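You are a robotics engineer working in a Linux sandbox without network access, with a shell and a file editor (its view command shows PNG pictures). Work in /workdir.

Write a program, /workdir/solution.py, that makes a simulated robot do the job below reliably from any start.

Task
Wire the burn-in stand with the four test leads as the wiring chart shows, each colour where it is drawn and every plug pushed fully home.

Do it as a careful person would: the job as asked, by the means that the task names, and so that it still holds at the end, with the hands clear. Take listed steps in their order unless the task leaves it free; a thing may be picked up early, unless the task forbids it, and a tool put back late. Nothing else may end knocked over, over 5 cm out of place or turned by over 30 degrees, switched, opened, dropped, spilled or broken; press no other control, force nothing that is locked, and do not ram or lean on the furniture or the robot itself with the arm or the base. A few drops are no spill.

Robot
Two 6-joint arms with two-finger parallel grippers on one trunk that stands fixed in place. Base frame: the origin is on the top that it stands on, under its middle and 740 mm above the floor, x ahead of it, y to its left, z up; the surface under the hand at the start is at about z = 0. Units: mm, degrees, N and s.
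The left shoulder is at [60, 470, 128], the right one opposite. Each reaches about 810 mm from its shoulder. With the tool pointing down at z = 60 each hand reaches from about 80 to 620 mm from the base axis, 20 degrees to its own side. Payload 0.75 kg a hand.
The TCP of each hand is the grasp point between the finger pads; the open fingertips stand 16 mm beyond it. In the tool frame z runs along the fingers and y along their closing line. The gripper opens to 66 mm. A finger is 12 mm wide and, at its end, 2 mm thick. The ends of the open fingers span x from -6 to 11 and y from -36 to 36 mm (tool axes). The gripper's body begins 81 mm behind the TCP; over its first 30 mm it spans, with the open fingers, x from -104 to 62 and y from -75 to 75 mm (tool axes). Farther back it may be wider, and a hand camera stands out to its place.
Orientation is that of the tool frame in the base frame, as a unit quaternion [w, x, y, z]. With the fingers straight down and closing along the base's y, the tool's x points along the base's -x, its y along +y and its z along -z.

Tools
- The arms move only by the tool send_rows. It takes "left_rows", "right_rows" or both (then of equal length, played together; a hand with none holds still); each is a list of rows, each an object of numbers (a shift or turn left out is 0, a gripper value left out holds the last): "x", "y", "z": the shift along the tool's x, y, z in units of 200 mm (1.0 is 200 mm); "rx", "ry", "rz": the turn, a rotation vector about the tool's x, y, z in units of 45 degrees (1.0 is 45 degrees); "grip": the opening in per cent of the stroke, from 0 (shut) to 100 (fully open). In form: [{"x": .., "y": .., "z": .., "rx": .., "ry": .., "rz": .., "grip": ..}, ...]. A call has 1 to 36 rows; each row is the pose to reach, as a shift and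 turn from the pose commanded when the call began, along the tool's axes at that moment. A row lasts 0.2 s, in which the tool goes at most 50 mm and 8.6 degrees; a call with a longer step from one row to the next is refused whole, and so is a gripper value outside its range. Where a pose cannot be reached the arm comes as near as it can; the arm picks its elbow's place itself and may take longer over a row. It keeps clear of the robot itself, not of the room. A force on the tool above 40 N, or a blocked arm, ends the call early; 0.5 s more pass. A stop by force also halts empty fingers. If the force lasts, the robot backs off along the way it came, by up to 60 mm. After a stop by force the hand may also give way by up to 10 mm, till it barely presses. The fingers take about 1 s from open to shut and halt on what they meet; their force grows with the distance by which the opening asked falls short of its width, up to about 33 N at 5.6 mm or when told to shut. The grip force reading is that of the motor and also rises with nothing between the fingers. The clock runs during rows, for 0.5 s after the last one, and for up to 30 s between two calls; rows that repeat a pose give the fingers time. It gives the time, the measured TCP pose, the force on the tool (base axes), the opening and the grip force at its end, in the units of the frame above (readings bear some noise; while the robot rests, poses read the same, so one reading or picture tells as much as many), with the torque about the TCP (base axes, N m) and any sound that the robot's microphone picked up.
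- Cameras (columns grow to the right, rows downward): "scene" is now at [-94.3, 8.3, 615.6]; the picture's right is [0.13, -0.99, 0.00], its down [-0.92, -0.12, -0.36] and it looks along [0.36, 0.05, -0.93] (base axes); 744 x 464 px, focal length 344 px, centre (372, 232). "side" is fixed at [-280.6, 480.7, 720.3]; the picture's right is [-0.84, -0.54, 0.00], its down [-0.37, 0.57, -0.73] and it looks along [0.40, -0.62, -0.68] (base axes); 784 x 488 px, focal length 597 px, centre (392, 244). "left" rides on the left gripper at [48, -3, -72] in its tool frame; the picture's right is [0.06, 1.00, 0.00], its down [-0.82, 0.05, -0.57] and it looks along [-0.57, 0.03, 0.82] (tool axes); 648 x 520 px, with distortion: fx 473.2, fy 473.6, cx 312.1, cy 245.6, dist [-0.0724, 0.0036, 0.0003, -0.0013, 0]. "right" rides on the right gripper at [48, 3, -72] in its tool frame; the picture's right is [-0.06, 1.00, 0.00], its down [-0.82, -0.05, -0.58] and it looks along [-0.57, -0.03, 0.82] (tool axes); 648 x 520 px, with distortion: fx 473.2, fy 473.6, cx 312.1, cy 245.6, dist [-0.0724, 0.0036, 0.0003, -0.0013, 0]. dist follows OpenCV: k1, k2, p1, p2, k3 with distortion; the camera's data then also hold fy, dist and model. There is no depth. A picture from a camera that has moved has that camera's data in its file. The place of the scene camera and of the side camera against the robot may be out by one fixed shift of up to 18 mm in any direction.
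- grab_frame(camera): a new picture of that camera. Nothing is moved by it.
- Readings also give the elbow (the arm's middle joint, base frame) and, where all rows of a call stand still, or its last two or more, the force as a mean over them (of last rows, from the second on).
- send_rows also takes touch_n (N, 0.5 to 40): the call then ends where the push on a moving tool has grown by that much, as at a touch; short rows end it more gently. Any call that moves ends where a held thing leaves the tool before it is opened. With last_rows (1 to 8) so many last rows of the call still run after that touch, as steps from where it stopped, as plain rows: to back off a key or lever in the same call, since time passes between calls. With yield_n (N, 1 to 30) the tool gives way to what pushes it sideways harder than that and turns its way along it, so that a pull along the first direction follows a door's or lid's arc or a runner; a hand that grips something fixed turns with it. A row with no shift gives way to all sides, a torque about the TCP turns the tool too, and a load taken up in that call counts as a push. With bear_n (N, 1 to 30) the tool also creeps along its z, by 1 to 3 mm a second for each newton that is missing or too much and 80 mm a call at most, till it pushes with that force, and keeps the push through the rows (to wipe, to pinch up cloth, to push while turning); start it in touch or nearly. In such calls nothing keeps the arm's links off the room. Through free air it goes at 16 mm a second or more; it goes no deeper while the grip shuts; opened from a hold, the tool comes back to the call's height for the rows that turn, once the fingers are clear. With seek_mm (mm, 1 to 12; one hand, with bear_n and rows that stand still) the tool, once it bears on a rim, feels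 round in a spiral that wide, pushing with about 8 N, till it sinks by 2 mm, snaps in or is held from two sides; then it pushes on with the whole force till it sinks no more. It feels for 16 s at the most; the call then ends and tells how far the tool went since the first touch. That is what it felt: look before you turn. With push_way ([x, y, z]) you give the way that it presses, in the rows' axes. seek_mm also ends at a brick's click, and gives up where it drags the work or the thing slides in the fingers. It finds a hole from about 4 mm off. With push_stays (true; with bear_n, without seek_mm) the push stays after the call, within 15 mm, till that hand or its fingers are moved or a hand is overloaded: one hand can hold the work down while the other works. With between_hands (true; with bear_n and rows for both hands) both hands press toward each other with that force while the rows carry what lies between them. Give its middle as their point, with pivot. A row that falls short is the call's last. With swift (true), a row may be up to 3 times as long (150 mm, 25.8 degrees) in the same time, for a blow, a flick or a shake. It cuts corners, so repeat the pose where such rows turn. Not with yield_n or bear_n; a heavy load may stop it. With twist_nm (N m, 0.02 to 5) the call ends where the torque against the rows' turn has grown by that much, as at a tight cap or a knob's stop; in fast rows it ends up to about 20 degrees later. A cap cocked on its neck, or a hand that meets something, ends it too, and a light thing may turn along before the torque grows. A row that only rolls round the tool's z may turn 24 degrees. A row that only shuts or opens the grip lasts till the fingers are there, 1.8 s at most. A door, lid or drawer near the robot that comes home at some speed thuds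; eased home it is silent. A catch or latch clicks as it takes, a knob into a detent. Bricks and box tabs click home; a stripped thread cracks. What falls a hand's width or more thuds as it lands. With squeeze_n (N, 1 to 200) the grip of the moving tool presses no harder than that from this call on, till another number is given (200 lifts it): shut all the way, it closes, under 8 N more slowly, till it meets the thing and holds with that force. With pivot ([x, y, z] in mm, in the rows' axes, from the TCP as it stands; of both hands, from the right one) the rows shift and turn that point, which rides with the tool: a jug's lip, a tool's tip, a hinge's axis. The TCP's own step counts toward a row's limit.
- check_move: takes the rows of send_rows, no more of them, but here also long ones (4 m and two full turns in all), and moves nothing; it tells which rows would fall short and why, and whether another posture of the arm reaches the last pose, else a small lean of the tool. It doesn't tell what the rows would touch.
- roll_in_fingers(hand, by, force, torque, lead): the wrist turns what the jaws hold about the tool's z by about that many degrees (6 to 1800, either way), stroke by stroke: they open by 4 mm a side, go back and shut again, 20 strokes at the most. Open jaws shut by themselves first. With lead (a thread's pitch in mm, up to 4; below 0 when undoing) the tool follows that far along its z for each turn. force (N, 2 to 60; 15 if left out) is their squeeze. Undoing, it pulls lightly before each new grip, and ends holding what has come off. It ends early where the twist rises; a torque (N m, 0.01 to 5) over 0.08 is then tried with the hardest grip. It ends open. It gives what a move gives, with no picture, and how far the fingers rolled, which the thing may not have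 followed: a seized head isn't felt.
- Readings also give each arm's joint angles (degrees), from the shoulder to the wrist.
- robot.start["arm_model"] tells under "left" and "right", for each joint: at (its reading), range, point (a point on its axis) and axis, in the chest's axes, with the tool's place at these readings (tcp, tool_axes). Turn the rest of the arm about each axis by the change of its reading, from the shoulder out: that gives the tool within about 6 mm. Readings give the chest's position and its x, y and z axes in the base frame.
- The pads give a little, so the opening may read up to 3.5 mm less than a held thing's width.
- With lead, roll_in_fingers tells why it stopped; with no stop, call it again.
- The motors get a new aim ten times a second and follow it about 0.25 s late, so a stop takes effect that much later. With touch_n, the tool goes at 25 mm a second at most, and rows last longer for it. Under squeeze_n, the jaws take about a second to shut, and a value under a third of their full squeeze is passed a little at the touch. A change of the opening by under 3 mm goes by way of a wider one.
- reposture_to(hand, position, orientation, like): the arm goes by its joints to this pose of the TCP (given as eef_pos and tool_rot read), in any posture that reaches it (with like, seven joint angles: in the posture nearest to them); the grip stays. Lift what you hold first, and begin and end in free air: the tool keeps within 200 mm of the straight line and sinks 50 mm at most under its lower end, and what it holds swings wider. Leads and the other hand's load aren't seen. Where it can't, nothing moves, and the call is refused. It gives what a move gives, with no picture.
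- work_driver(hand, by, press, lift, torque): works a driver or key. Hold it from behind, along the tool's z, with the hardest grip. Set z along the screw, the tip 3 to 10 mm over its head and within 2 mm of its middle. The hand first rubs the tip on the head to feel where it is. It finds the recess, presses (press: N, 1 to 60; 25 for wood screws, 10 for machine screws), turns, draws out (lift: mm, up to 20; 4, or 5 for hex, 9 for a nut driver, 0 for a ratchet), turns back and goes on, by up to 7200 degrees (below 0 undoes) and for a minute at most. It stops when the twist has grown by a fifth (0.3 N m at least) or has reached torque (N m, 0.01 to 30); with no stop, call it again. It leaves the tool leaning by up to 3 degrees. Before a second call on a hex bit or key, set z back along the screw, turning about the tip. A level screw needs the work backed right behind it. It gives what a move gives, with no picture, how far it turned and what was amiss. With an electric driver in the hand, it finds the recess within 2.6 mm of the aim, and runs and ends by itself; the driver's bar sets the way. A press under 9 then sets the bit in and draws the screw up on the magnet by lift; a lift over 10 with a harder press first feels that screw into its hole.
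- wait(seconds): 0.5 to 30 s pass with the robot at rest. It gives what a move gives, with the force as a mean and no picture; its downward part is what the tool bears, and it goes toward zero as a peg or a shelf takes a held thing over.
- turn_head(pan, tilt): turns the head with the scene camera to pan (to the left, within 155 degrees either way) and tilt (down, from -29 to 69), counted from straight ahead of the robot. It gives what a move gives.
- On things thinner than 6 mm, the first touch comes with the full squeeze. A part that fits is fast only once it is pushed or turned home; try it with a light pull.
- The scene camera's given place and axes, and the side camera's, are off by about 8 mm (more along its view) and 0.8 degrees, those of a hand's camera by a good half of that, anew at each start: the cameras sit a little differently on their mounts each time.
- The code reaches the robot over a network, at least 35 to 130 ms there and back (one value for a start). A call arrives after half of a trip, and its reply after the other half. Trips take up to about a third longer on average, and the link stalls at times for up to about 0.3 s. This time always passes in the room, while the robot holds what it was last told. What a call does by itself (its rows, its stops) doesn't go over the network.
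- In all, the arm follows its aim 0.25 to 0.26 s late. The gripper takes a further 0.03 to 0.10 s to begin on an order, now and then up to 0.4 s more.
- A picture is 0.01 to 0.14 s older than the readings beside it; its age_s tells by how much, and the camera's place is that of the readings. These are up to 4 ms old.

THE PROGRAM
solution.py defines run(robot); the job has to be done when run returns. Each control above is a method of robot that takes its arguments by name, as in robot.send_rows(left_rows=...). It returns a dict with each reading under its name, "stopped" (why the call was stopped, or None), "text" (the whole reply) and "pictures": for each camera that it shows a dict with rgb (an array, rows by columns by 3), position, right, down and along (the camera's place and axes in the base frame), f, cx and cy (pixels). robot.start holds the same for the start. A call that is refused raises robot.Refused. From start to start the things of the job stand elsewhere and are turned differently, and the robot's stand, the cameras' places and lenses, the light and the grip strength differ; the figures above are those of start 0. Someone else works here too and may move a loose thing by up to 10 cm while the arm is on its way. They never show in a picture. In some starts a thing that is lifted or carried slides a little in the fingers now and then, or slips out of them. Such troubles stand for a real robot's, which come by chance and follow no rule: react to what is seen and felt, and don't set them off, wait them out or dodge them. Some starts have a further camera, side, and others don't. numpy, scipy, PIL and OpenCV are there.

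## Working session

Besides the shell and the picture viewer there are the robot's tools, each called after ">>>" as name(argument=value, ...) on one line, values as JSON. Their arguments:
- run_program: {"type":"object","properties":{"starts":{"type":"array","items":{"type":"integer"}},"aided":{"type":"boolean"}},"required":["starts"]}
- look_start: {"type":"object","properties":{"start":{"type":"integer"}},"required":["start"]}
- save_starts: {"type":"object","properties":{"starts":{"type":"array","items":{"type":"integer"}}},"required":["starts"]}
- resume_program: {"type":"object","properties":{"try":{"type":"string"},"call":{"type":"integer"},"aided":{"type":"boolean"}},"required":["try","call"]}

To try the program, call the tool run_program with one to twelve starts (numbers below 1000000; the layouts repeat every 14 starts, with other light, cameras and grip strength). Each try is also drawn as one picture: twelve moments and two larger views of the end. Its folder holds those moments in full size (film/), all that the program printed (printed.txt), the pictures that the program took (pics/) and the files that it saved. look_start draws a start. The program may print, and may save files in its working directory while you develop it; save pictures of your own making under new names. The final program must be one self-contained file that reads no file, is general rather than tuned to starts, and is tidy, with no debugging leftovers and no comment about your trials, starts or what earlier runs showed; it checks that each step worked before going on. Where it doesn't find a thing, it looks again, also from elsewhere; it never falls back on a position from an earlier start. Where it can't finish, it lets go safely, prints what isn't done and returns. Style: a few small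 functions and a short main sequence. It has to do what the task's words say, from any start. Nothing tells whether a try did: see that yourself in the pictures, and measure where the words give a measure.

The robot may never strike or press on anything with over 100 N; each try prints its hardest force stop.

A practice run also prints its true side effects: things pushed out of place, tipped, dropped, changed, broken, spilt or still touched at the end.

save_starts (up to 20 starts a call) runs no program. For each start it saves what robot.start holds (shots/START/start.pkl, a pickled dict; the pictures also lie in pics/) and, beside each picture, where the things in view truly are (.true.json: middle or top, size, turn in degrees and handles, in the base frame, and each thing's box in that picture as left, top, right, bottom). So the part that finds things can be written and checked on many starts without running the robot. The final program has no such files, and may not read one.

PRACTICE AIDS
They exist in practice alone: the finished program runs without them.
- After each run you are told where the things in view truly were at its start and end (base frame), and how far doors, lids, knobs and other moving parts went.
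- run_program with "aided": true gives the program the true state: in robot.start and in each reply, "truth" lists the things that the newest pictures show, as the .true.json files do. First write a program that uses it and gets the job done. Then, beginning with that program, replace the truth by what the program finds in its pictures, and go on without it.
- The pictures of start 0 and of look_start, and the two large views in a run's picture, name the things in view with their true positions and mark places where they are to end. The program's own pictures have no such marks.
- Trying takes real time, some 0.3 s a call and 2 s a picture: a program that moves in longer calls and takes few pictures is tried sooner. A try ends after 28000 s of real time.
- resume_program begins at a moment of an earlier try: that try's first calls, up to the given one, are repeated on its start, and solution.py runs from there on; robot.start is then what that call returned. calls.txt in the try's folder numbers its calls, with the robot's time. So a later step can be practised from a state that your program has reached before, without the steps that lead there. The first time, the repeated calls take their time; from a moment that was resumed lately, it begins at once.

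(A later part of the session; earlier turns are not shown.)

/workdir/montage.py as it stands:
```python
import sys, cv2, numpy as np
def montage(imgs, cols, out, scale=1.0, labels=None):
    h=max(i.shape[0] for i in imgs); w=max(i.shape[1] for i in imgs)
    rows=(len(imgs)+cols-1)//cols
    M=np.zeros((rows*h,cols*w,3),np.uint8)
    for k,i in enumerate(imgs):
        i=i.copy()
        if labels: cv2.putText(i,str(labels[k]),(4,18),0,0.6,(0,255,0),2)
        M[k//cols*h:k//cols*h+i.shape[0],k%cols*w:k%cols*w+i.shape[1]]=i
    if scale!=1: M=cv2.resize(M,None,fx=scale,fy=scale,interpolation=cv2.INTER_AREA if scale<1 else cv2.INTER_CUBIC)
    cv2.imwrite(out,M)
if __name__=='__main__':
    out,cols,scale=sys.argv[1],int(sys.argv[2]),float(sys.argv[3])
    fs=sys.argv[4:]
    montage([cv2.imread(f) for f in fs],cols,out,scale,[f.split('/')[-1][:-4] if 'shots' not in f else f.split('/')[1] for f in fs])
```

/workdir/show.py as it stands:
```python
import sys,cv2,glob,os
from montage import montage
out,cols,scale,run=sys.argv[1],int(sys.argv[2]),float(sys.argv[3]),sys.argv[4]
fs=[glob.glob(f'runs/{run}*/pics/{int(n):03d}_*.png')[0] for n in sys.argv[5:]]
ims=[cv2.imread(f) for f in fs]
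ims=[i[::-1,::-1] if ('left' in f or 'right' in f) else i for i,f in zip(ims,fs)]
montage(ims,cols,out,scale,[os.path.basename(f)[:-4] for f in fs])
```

```bash
cd /workdir; ls runs; ls runs/010_start3/pics | grep png | tr '\n' ' '; python3 show.py v/a.png 4 0.75 010_start3 $(ls runs/010_start3/pics | grep png | grep -v ^000 | cut -c1-3)
```

```text
002_start0
003_start0
004_start0
005_start0
005_start1
006_start0
007_start0
008_start0
009_start0
010_start0
010_start1
010_start10
010_start11
010_start2
010_start3
010_start4
010_start5
010_start6
010_start7
010_start8
010_start9
000_left.png 000_right.png 000_scene.png 000_side.png 005_left.png 007_left.png 010_left.png 012_left.png 014_left.png 017_left.png 019_left.png 023_right.png 025_right.png 027_right.png 030_right.png 032_right.png 034_right.png 037_right.png 
```

View /workdir/v/a.png

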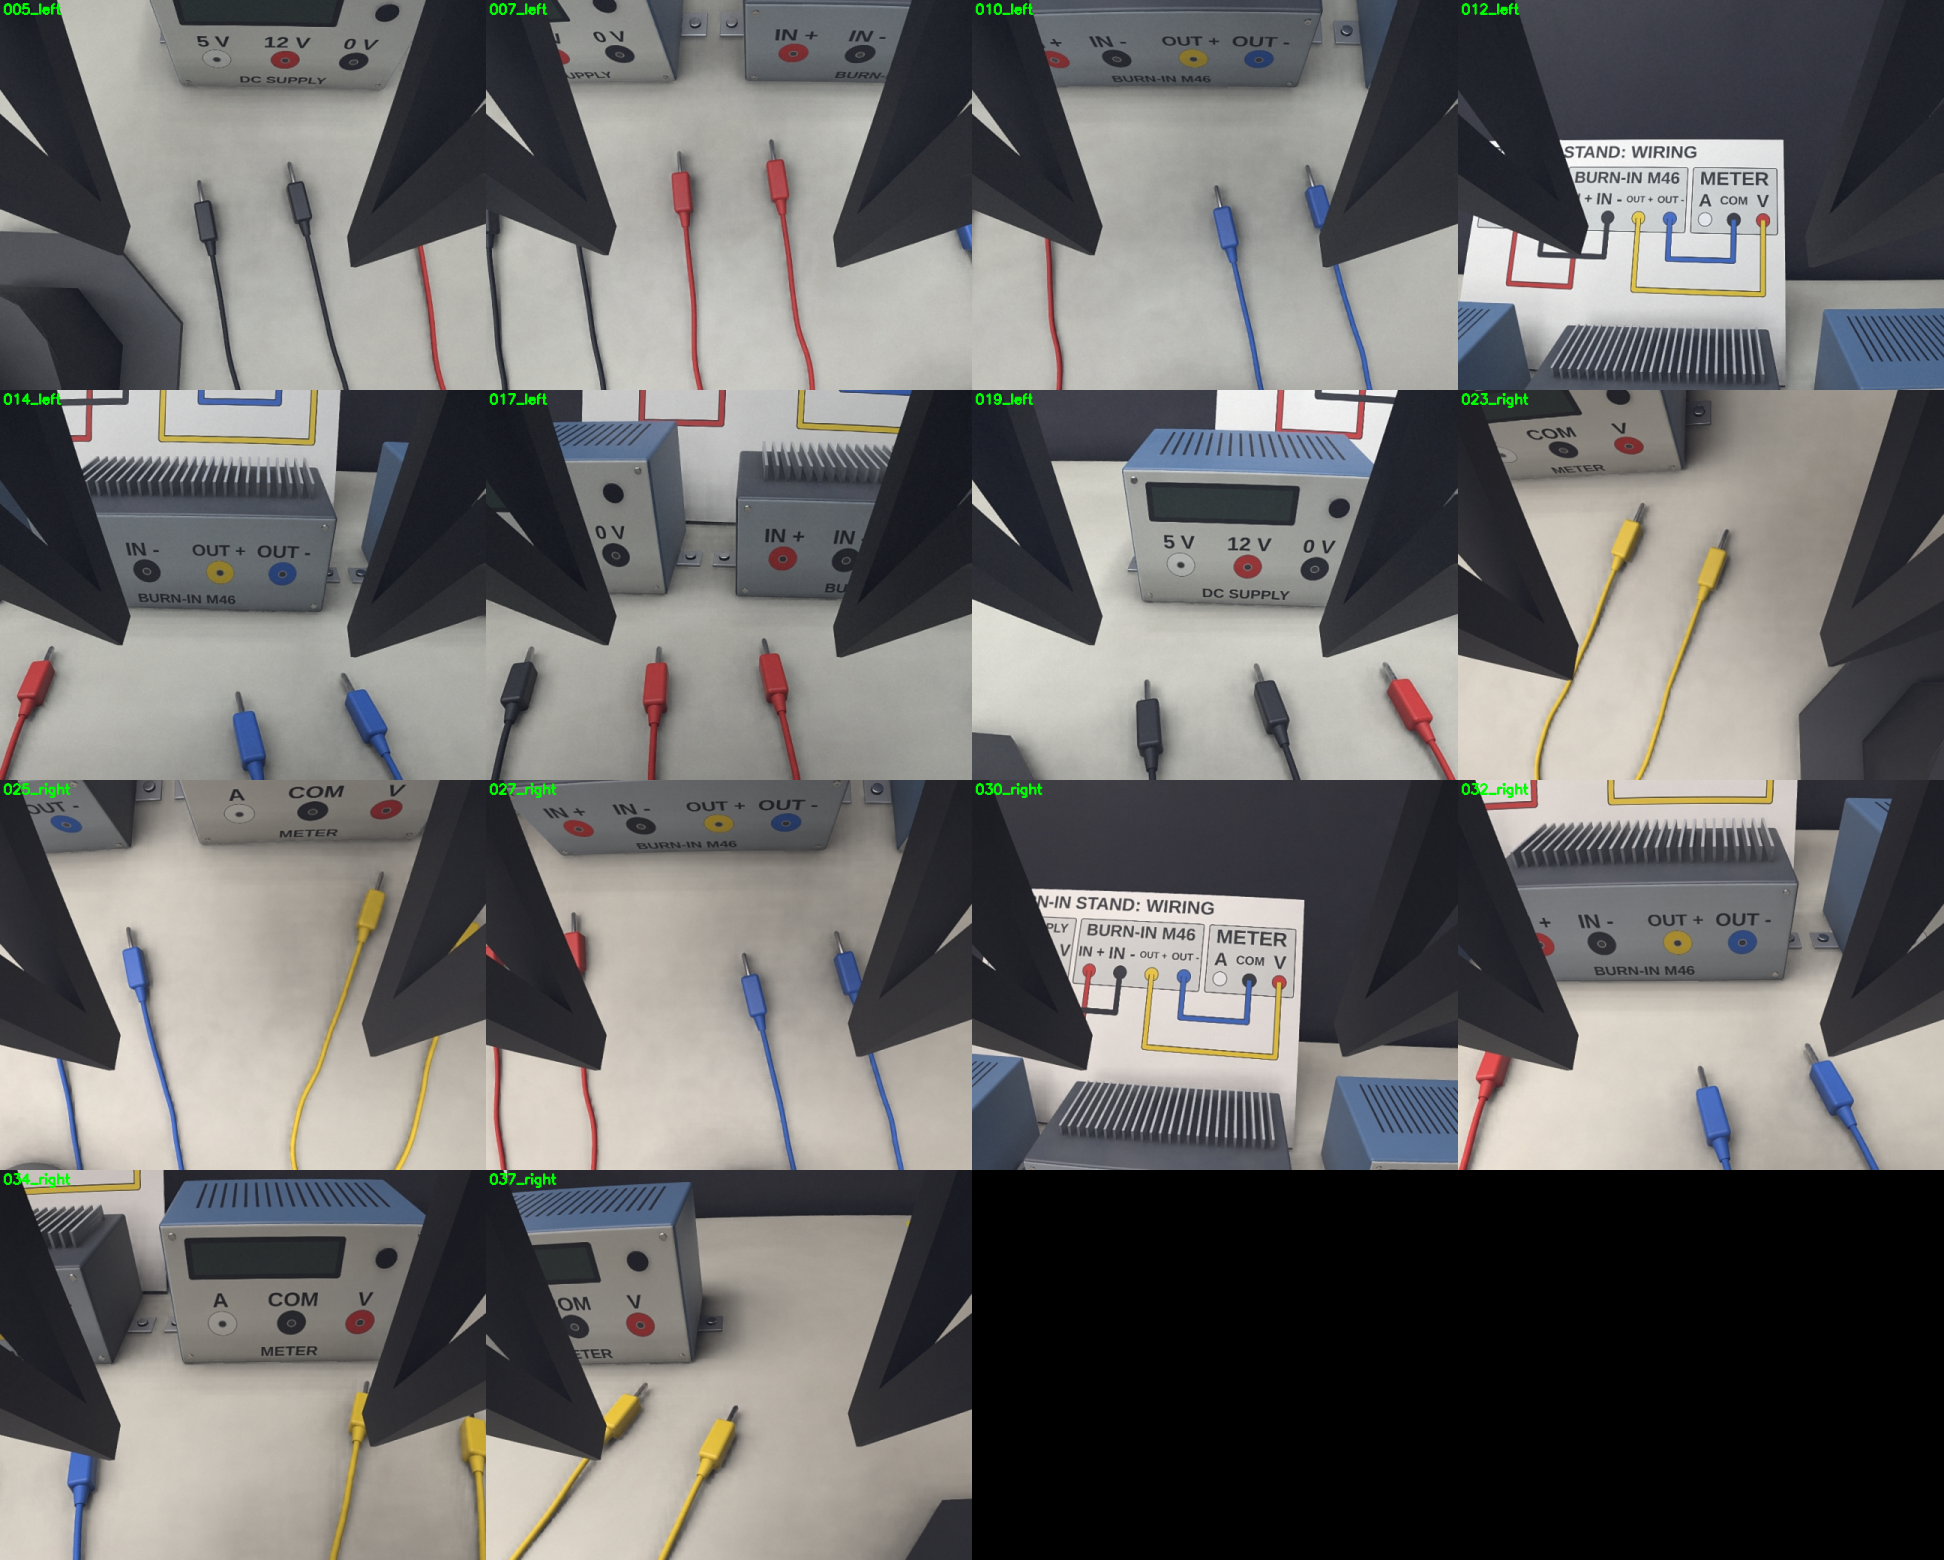

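```bash
cd /workdir
python3 -c "
from geo import *
np.set_printoptions(precision=2,suppress=True)
for s in range(0,20,4):
    d=pickle.load(open(f'shots/{s}/start.pkl','rb'))
    for h in ('left','right'):
        p=d['pictures'][h]; w,x,y,z=d[h+'_tool_rot']; R=Rot.from_quat([x,y,z,w]).as_matrix()
        print(s,h,R.T@(p['position']-d[h+'_eef_pos']),R.T@p['along'],p['f'],p['cx'],p['cy'],p['dist'])
ims=[]
for s in range(12):
  for n in (5,25):
    f=sorted(glob.glob(f'runs/010_start{s}/pics/*_left.png' if n==5 else f'runs/010_start{s}/pics/*_right.png'))[2]
    ims.append(cv2.imread(f)[::-1,::-1])
from montage import montage
montage(ims,6,'v/a.png',0.45)
"
```

```text
0 left [ 47.51  -2.87 -72.26] [-0.57  0.03  0.82] 473.2 312.1 245.6 [-0.07  0.    0.   -0.    0.  ]
0 right [ 47.21   3.22 -71.06] [-0.57 -0.04  0.82] 473.2 312.1 245.6 [-0.07  0.    0.   -0.    0.  ]
4 left [ 47.86  -2.32 -72.05] [-0.57  0.03  0.82] 473.2 312.1 245.6 [-0.07  0.    0.   -0.    0.  ]
4 right [ 47.73   3.37 -71.03] [-0.57 -0.03  0.82] 473.2 312.1 245.6 [-0.07  0.    0.   -0.    0.  ]
8 left [ 47.47  -3.31 -72.25] [-0.57  0.04  0.82] 473.2 312.1 245.6 [-0.07  0.    0.   -0.    0.  ]
8 right [ 47.71   2.15 -71.03] [-0.58 -0.03  0.82] 473.2 312.1 245.6 [-0.07  0.    0.   -0.    0.  ]
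12 left [ 47.53  -2.4  -72.21] [-0.57  0.03  0.82] 473.2 312.1 245.6 [-0.07  0.    0.   -0.    0.  ]
12 right [ 47.45   3.07 -70.96] [-0.57 -0.03  0.82] 473.2 312.1 245.6 [-0.07  0.    0.   -0.    0.  ]
16 left [ 47.02  -2.61 -72.16] [-0.58  0.04  0.82] 473.2 312.1 245.6 [-0.07  0.    0.   -0.    0.  ]
16 right [ 46.96   3.17 -70.55] [-0.58 -0.03  0.82] 473.2 312.1 245.6 [-0.07  0.    0.   -0.    0.  ]
```

View /workdir/v/a.png

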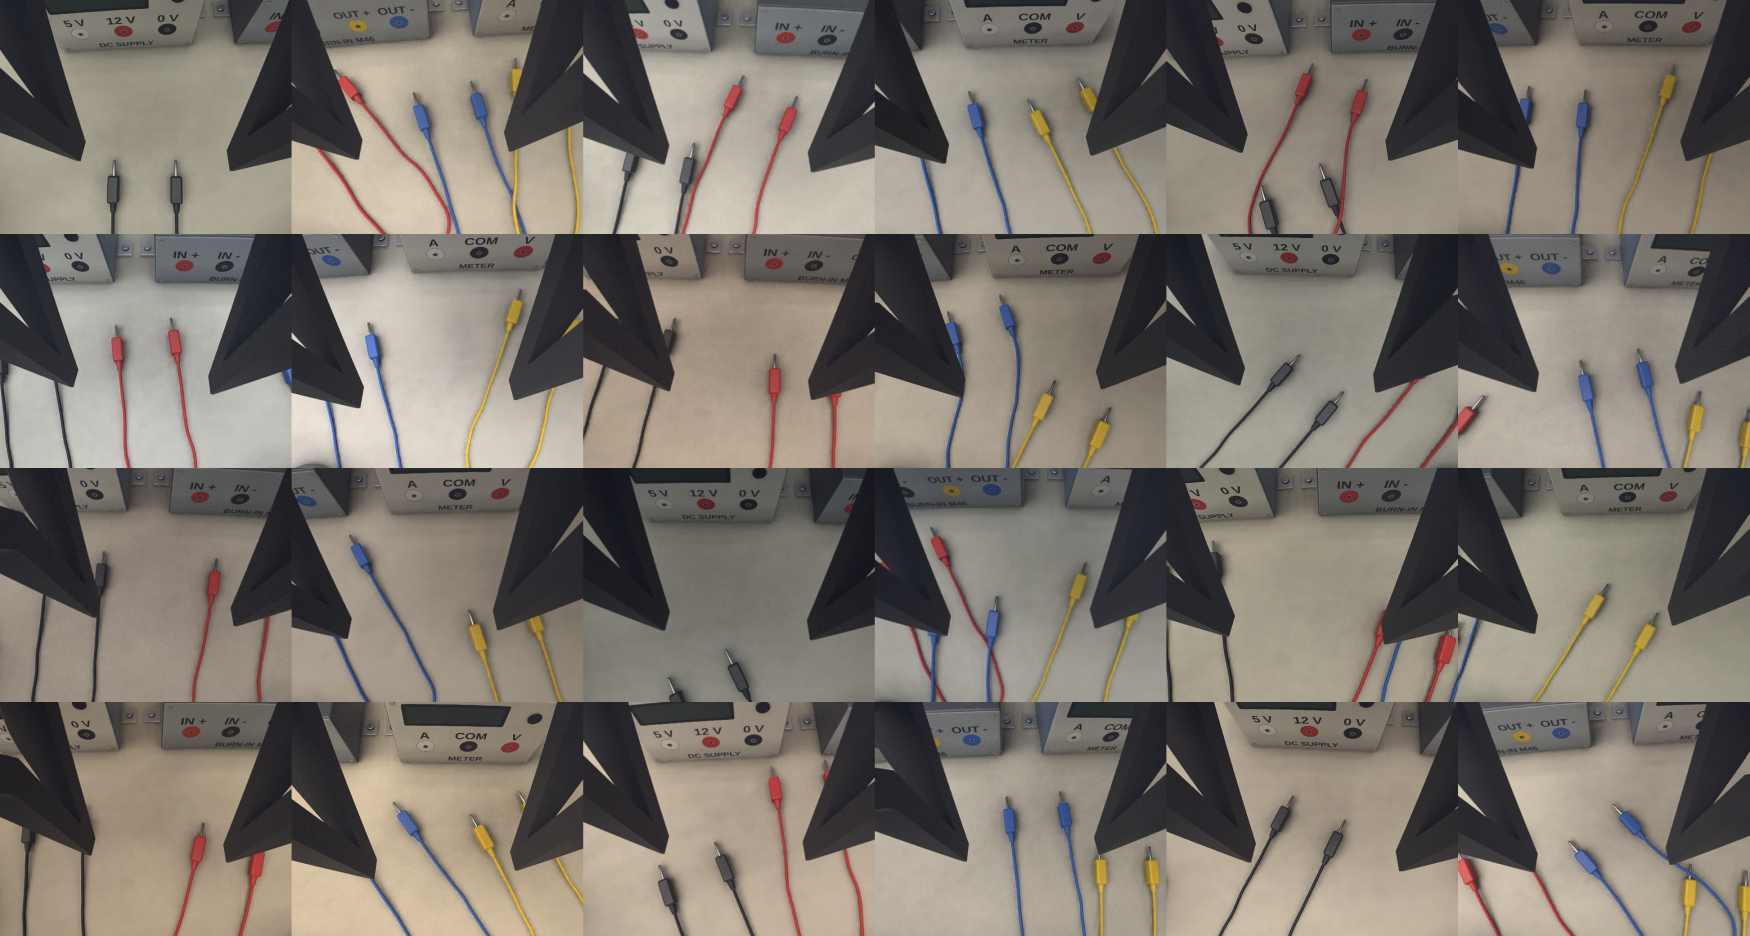

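```bash
cd /workdir; cat > vis0.py <<'EOF'
import cv2
import numpy as np
from scipy.ndimage import map_coordinates
from scipy.spatial.transform import Rotation

MIX = {"red": (1, -.7, -.3), "yellow": (.5, .5, -1), "blue": (-.8, -.2, 1), "black": (-.33, -.34, -.33)}

def turn(rotvec):
    return Rotation.from_rotvec(np.asarray(rotvec, float), degrees=True).as_matrix()

def rotvec(matrix):
    return Rotation.from_matrix(matrix).as_rotvec(degrees=True)

def unit(v):
    return v / np.linalg.norm(v, axis=-1, keepdims=True)

class View:
    def __init__(self, picture, place=None, axes=None):
        rgb = cv2.GaussianBlur(np.asarray(picture["rgb"], np.float32), (0, 0), 0.8)
        grey = rgb.mean(2)
        light = rgb[grey > np.percentile(grey, 70)]
        self.rgb = rgb / np.median(light, axis=0)
        self.lens = np.array([[picture["f"], 0, picture["cx"]], [0, picture.get("fy", picture["f"]), picture["cy"]], [0, 0, 1.]])
        self.dist = np.array(picture.get("dist", np.zeros(5)), float)
        self.place = np.array(picture["position"], float) if place is None else place
        self.axes = Rotation.from_matrix(np.c_[picture["right"], picture["down"], picture["along"]]).as_matrix() if axes is None else axes
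        self.hidden = np.zeros(grey.shape, bool)
        self.strength = {c: self.rgb @ np.float32(m) for c, m in MIX.items()}

    def project(self, points):
        p = (np.asarray(points, float) - self.place) @ self.axes
        n = p[..., :2] / np.maximum(p[..., 2:], 1)
        x, y = n[..., 0], n[..., 1]
        r2 = np.minimum(x * x + y * y, 2)
        k1, k2, p1, p2, k3 = self.dist
        k = 1 + r2 * (k1 + r2 * (k2 + r2 * k3))
        u = x * k + 2 * p1 * x * y + p2 * (r2 + 2 * x * x)
        v = y * k + 2 * p2 * x * y + p1 * (r2 + 2 * y * y)
        return np.stack([u * self.lens[0, 0] + self.lens[0, 2], v * self.lens[1, 1] + self.lens[1, 2]], -1)

    def rays(self, pixels):
        n = cv2.undistortPoints(np.array(pixels, float).reshape(-1, 1, 2), self.lens, self.dist)[:, 0]
        return unit(np.c_[n, np.ones(len(n))] @ self.axes.T)

    def on_level(self, pixels, z):
        d = self.rays(pixels)
        return self.place + d * ((z - self.place[2]) / d[:, 2:])

    def sees(self, pixels):
        h, w = self.hidden.shape
        u, v = np.moveaxis(np.round(pixels).astype(int), -1, 0)
        inside = (u > 1) & (u < w - 2) & (v > 1) & (v < h - 2)
        return inside & ~self.hidden[np.clip(v, 0, h - 1), np.clip(u, 0, w - 1)]

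    def mask(self, colour):
        r, g, b = np.moveaxis(self.rgb, -1, 0)
        top = self.rgb.max(2) + 0.05
        if colour == "red":
            return (r - np.maximum(g, b)) > 0.3 * top
        if colour == "yellow":
            return (np.minimum(r, g) - b) > 0.28 * top
        if colour == "blue":
            return (b - np.maximum(r, g)) > 0.22 * top
        around = cv2.morphologyEx(top, cv2.MORPH_CLOSE, np.ones((101, 101), np.uint8))
        return (top < 0.62 * around) & (top - self.rgb.min(2) < 0.17)

def sample(image, pixels):
    return map_coordinates(image, [pixels[..., 1], pixels[..., 0]], order=1, mode="nearest")

def edge_offsets(view, pixels, normals, colours, reach):
    steps = np.arange(-reach - 1.5, reach + 1.6, 0.5)
    line = pixels[:, None] + normals[:, None] * steps[:, None]
    values = np.zeros(line.shape[:2])
    for colour in set(colours):
        values[colours == colour] = sample(view.strength[colour], line[colours == colour])
    fall, steps = values[:, :-4] - values[:, 4:], steps[2:-2]
    best = np.argmax((fall * np.exp(-0.5 * (steps / reach) ** 2))[:, 1:-1], axis=1) + 1
    a, b, c = (fall[np.arange(len(best)), best + k] for k in (-1, 0, 1))
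    offsets = steps[best] + 0.5 * np.clip((a - c) / np.minimum(2 * (a + c - 2 * b), -1e-9), -1, 1)
    return offsets, b

def fit_outline(view, outline, place, axes, slack, reaches=(8, 5, 3, 2, 2), expect=None, full=False):
    """slack: sigma of shift (3) and turn (3) in the expected axes."""
    place0, axes0 = expect or (place, axes)
    for reach in reaches:
        points, normals, colours = outline(view, place, axes)
        pixels = view.project(points)
        seen = view.sees(pixels)
        if seen.sum() < 12:
            return None
        points, normals, colours, pixels = points[seen], normals[seen], colours[seen], pixels[seen]
        offsets, falls = edge_offsets(view, pixels, normals, colours, reach)
        moves = [np.tile(a, (len(points), 1)) for a in axes0.T] + [np.radians(np.cross(a, points - place)) for a in axes0.T]
        slope = np.stack([((view.project(points + 0.01 * m) - pixels) * normals).sum(1) * 100 for m in moves], 1)
        away = np.r_[place - place0, rotvec(axes @ axes0.T)].reshape(2, 3) @ axes0
        stiff = np.asarray(slack, float) ** -2
        step = np.zeros(6)
        for width in (reach, reach / 2, reach / 3, reach / 3):
            weights = (falls > 0.025) * 0.5 / (1 + ((offsets - slope @ step) / width) ** 2) ** 2
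            step = np.linalg.solve(slope.T @ (slope * weights[:, None]) + np.diag(stiff), slope.T @ (weights * offsets) - stiff * away.ravel())
        place, axes = place + axes0 @ step[:3], turn(axes0 @ step[3:]) @ axes
    left = offsets - slope @ step
    good = (np.abs(left) < 1.0) & (falls > 0.025)
    if full:
        return place, axes, good, pixels + normals * offsets[:, None], left, seen
    return place, axes, good.mean(), good.sum() / len(seen)

PLUG = dict(half=15., wide=6.5, r=1.8, boot=10., r1=4.5, r2=3.4, pin=18.)

def plug_outline(colour, G=PLUG, pin=False):
    core = np.array([[x, y, z] for x in (-1, 1) for y in (-1, 1) for z in (-1, 1)]) * (np.array([G['half'], G['wide'], G['wide']]) - G['r'])
    def outline(view, place, axes):
        corners = place + core @ axes.T
        flat = view.project(corners)
        ring = cv2.convexHull(flat.astype(np.float32), returnPoints=False)[:, 0]
        points, outs = [], []
        share = np.linspace(0, 1, 12)[:, None]
        for i, j in zip(ring, np.roll(ring, -1)):
            n = max(2, int(np.linalg.norm(corners[j] - corners[i]) * min(1, np.linalg.norm(flat[j]-flat[i])/15) / 1.2))
            out = unit(np.cross(corners[j] - corners[i], corners[i] - view.place))
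            out *= np.sign(out @ (corners[i] - place))
            points.append(np.linspace(corners[i], corners[j], n) + G['r'] * out)
            outs.append(np.tile(out, (n, 1)))
        points, outs = np.concatenate(points), np.concatenate(outs)
        side = unit(np.cross(axes[:, 0], place - view.place))
        rear = (outs @ axes[:, 0] < -0.2) & (np.abs((points - place) @ side) < G['r1'] + 1)
        points, outs = points[~rear], outs[~rear]
        share = np.linspace(0.35, 0.9, 6)[:, None]
        for s in (side, -side):
            points = np.r_[points, place - axes[:, 0] * (G['half'] + G['boot'] * share) + s * (G['r1'] + (G['r2'] - G['r1']) * share)]
            outs = np.r_[outs, np.tile(s, (6, 1))]
        return points, unit(view.project(points + 0.1 * outs) - view.project(points)), np.full(len(points), colour)
    return outline
EOF
cat > t1.py <<'EOF'
from geo import P as Pic
from vis0 import *
import pickle
np.set_printoptions(precision=2,suppress=True)
from montage import montage
ims=[]
def up(u,v): return [647-u%648,519-v%520]
for run,n,col,uv,yaw in [('003',4,'black',up(332,360),2),('002',54,'black',up(1021,940),2),('002',63,'yellow',up(1666,1455),-9),('002',63,'yellow',up(1450,1470),-5),('002',61,'red',up(904,1455),40),('002',54,'black',up(752,940),2)]:
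    p=Pic(run,n); v=View(p)
    pl=v.on_level([uv],10)[0]; pl[2]=6.5
    r=fit_outline(v,plug_outline(col),pl,turn([0,0,yaw]),[20,20,20,20,20,20],full=True,reaches=(12,8,5,3,2,2))
    print(r[0],rotvec(r[1]),r[2].mean(),r[4][r[2]].std())
    S=4;im=cv2.resize(p['rgb'][:,:,::-1],None,fx=S,fy=S,interpolation=cv2.INTER_CUBIC)
    pts=v.project(plug_outline(col)(v,r[0],r[1])[0])
    for q in pts: cv2.circle(im,tuple(((q+.5)*S).astype(int)),2,(0,255,0),-1)
    for x in (33,31,-25):
        q=v.project(r[0]+r[1]@[x,0,0]); cv2.circle(im,tuple(((q+.5)*S).astype(int)),3,(255,0,255),-1)
    c=((v.project(r[0])+.5)*S).astype(int)
    im=cv2.copyMakeBorder(im,500,500,500,500,0)
    ims.append(im[c[1]+500-450:c[1]+500+500,c[0]+500-230:c[0]+500+230][::-1,::-1])
montage(ims,6,'v/a.png',0.7)
EOF
python3 t1.py
```

```text
[107.5  139.62   4.41] [-1.15 -2.61  2.61] 0.9166666666666666 0.3540242656542945
[109.08 138.27   2.24] [ 1.63 -5.02  3.55] 1.0 0.35120188475816927
[ 229.84 -331.66    5.61] [ -2.26  -0.87 -10.74] 0.9090909090909091 0.34663679764225414
[ 230.12 -261.05    3.69] [-2.32 -1.84 -7.95] 0.9863013698630136 0.3448840142271219
[224.54 -64.96   1.63] [-1.78 -0.82 40.99] 0.8513513513513513 0.2643591531663349
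[102.03 206.45   8.32] [-11.36  -6.51  -0.93] 0.8208955223880597 0.3822584522839812
```

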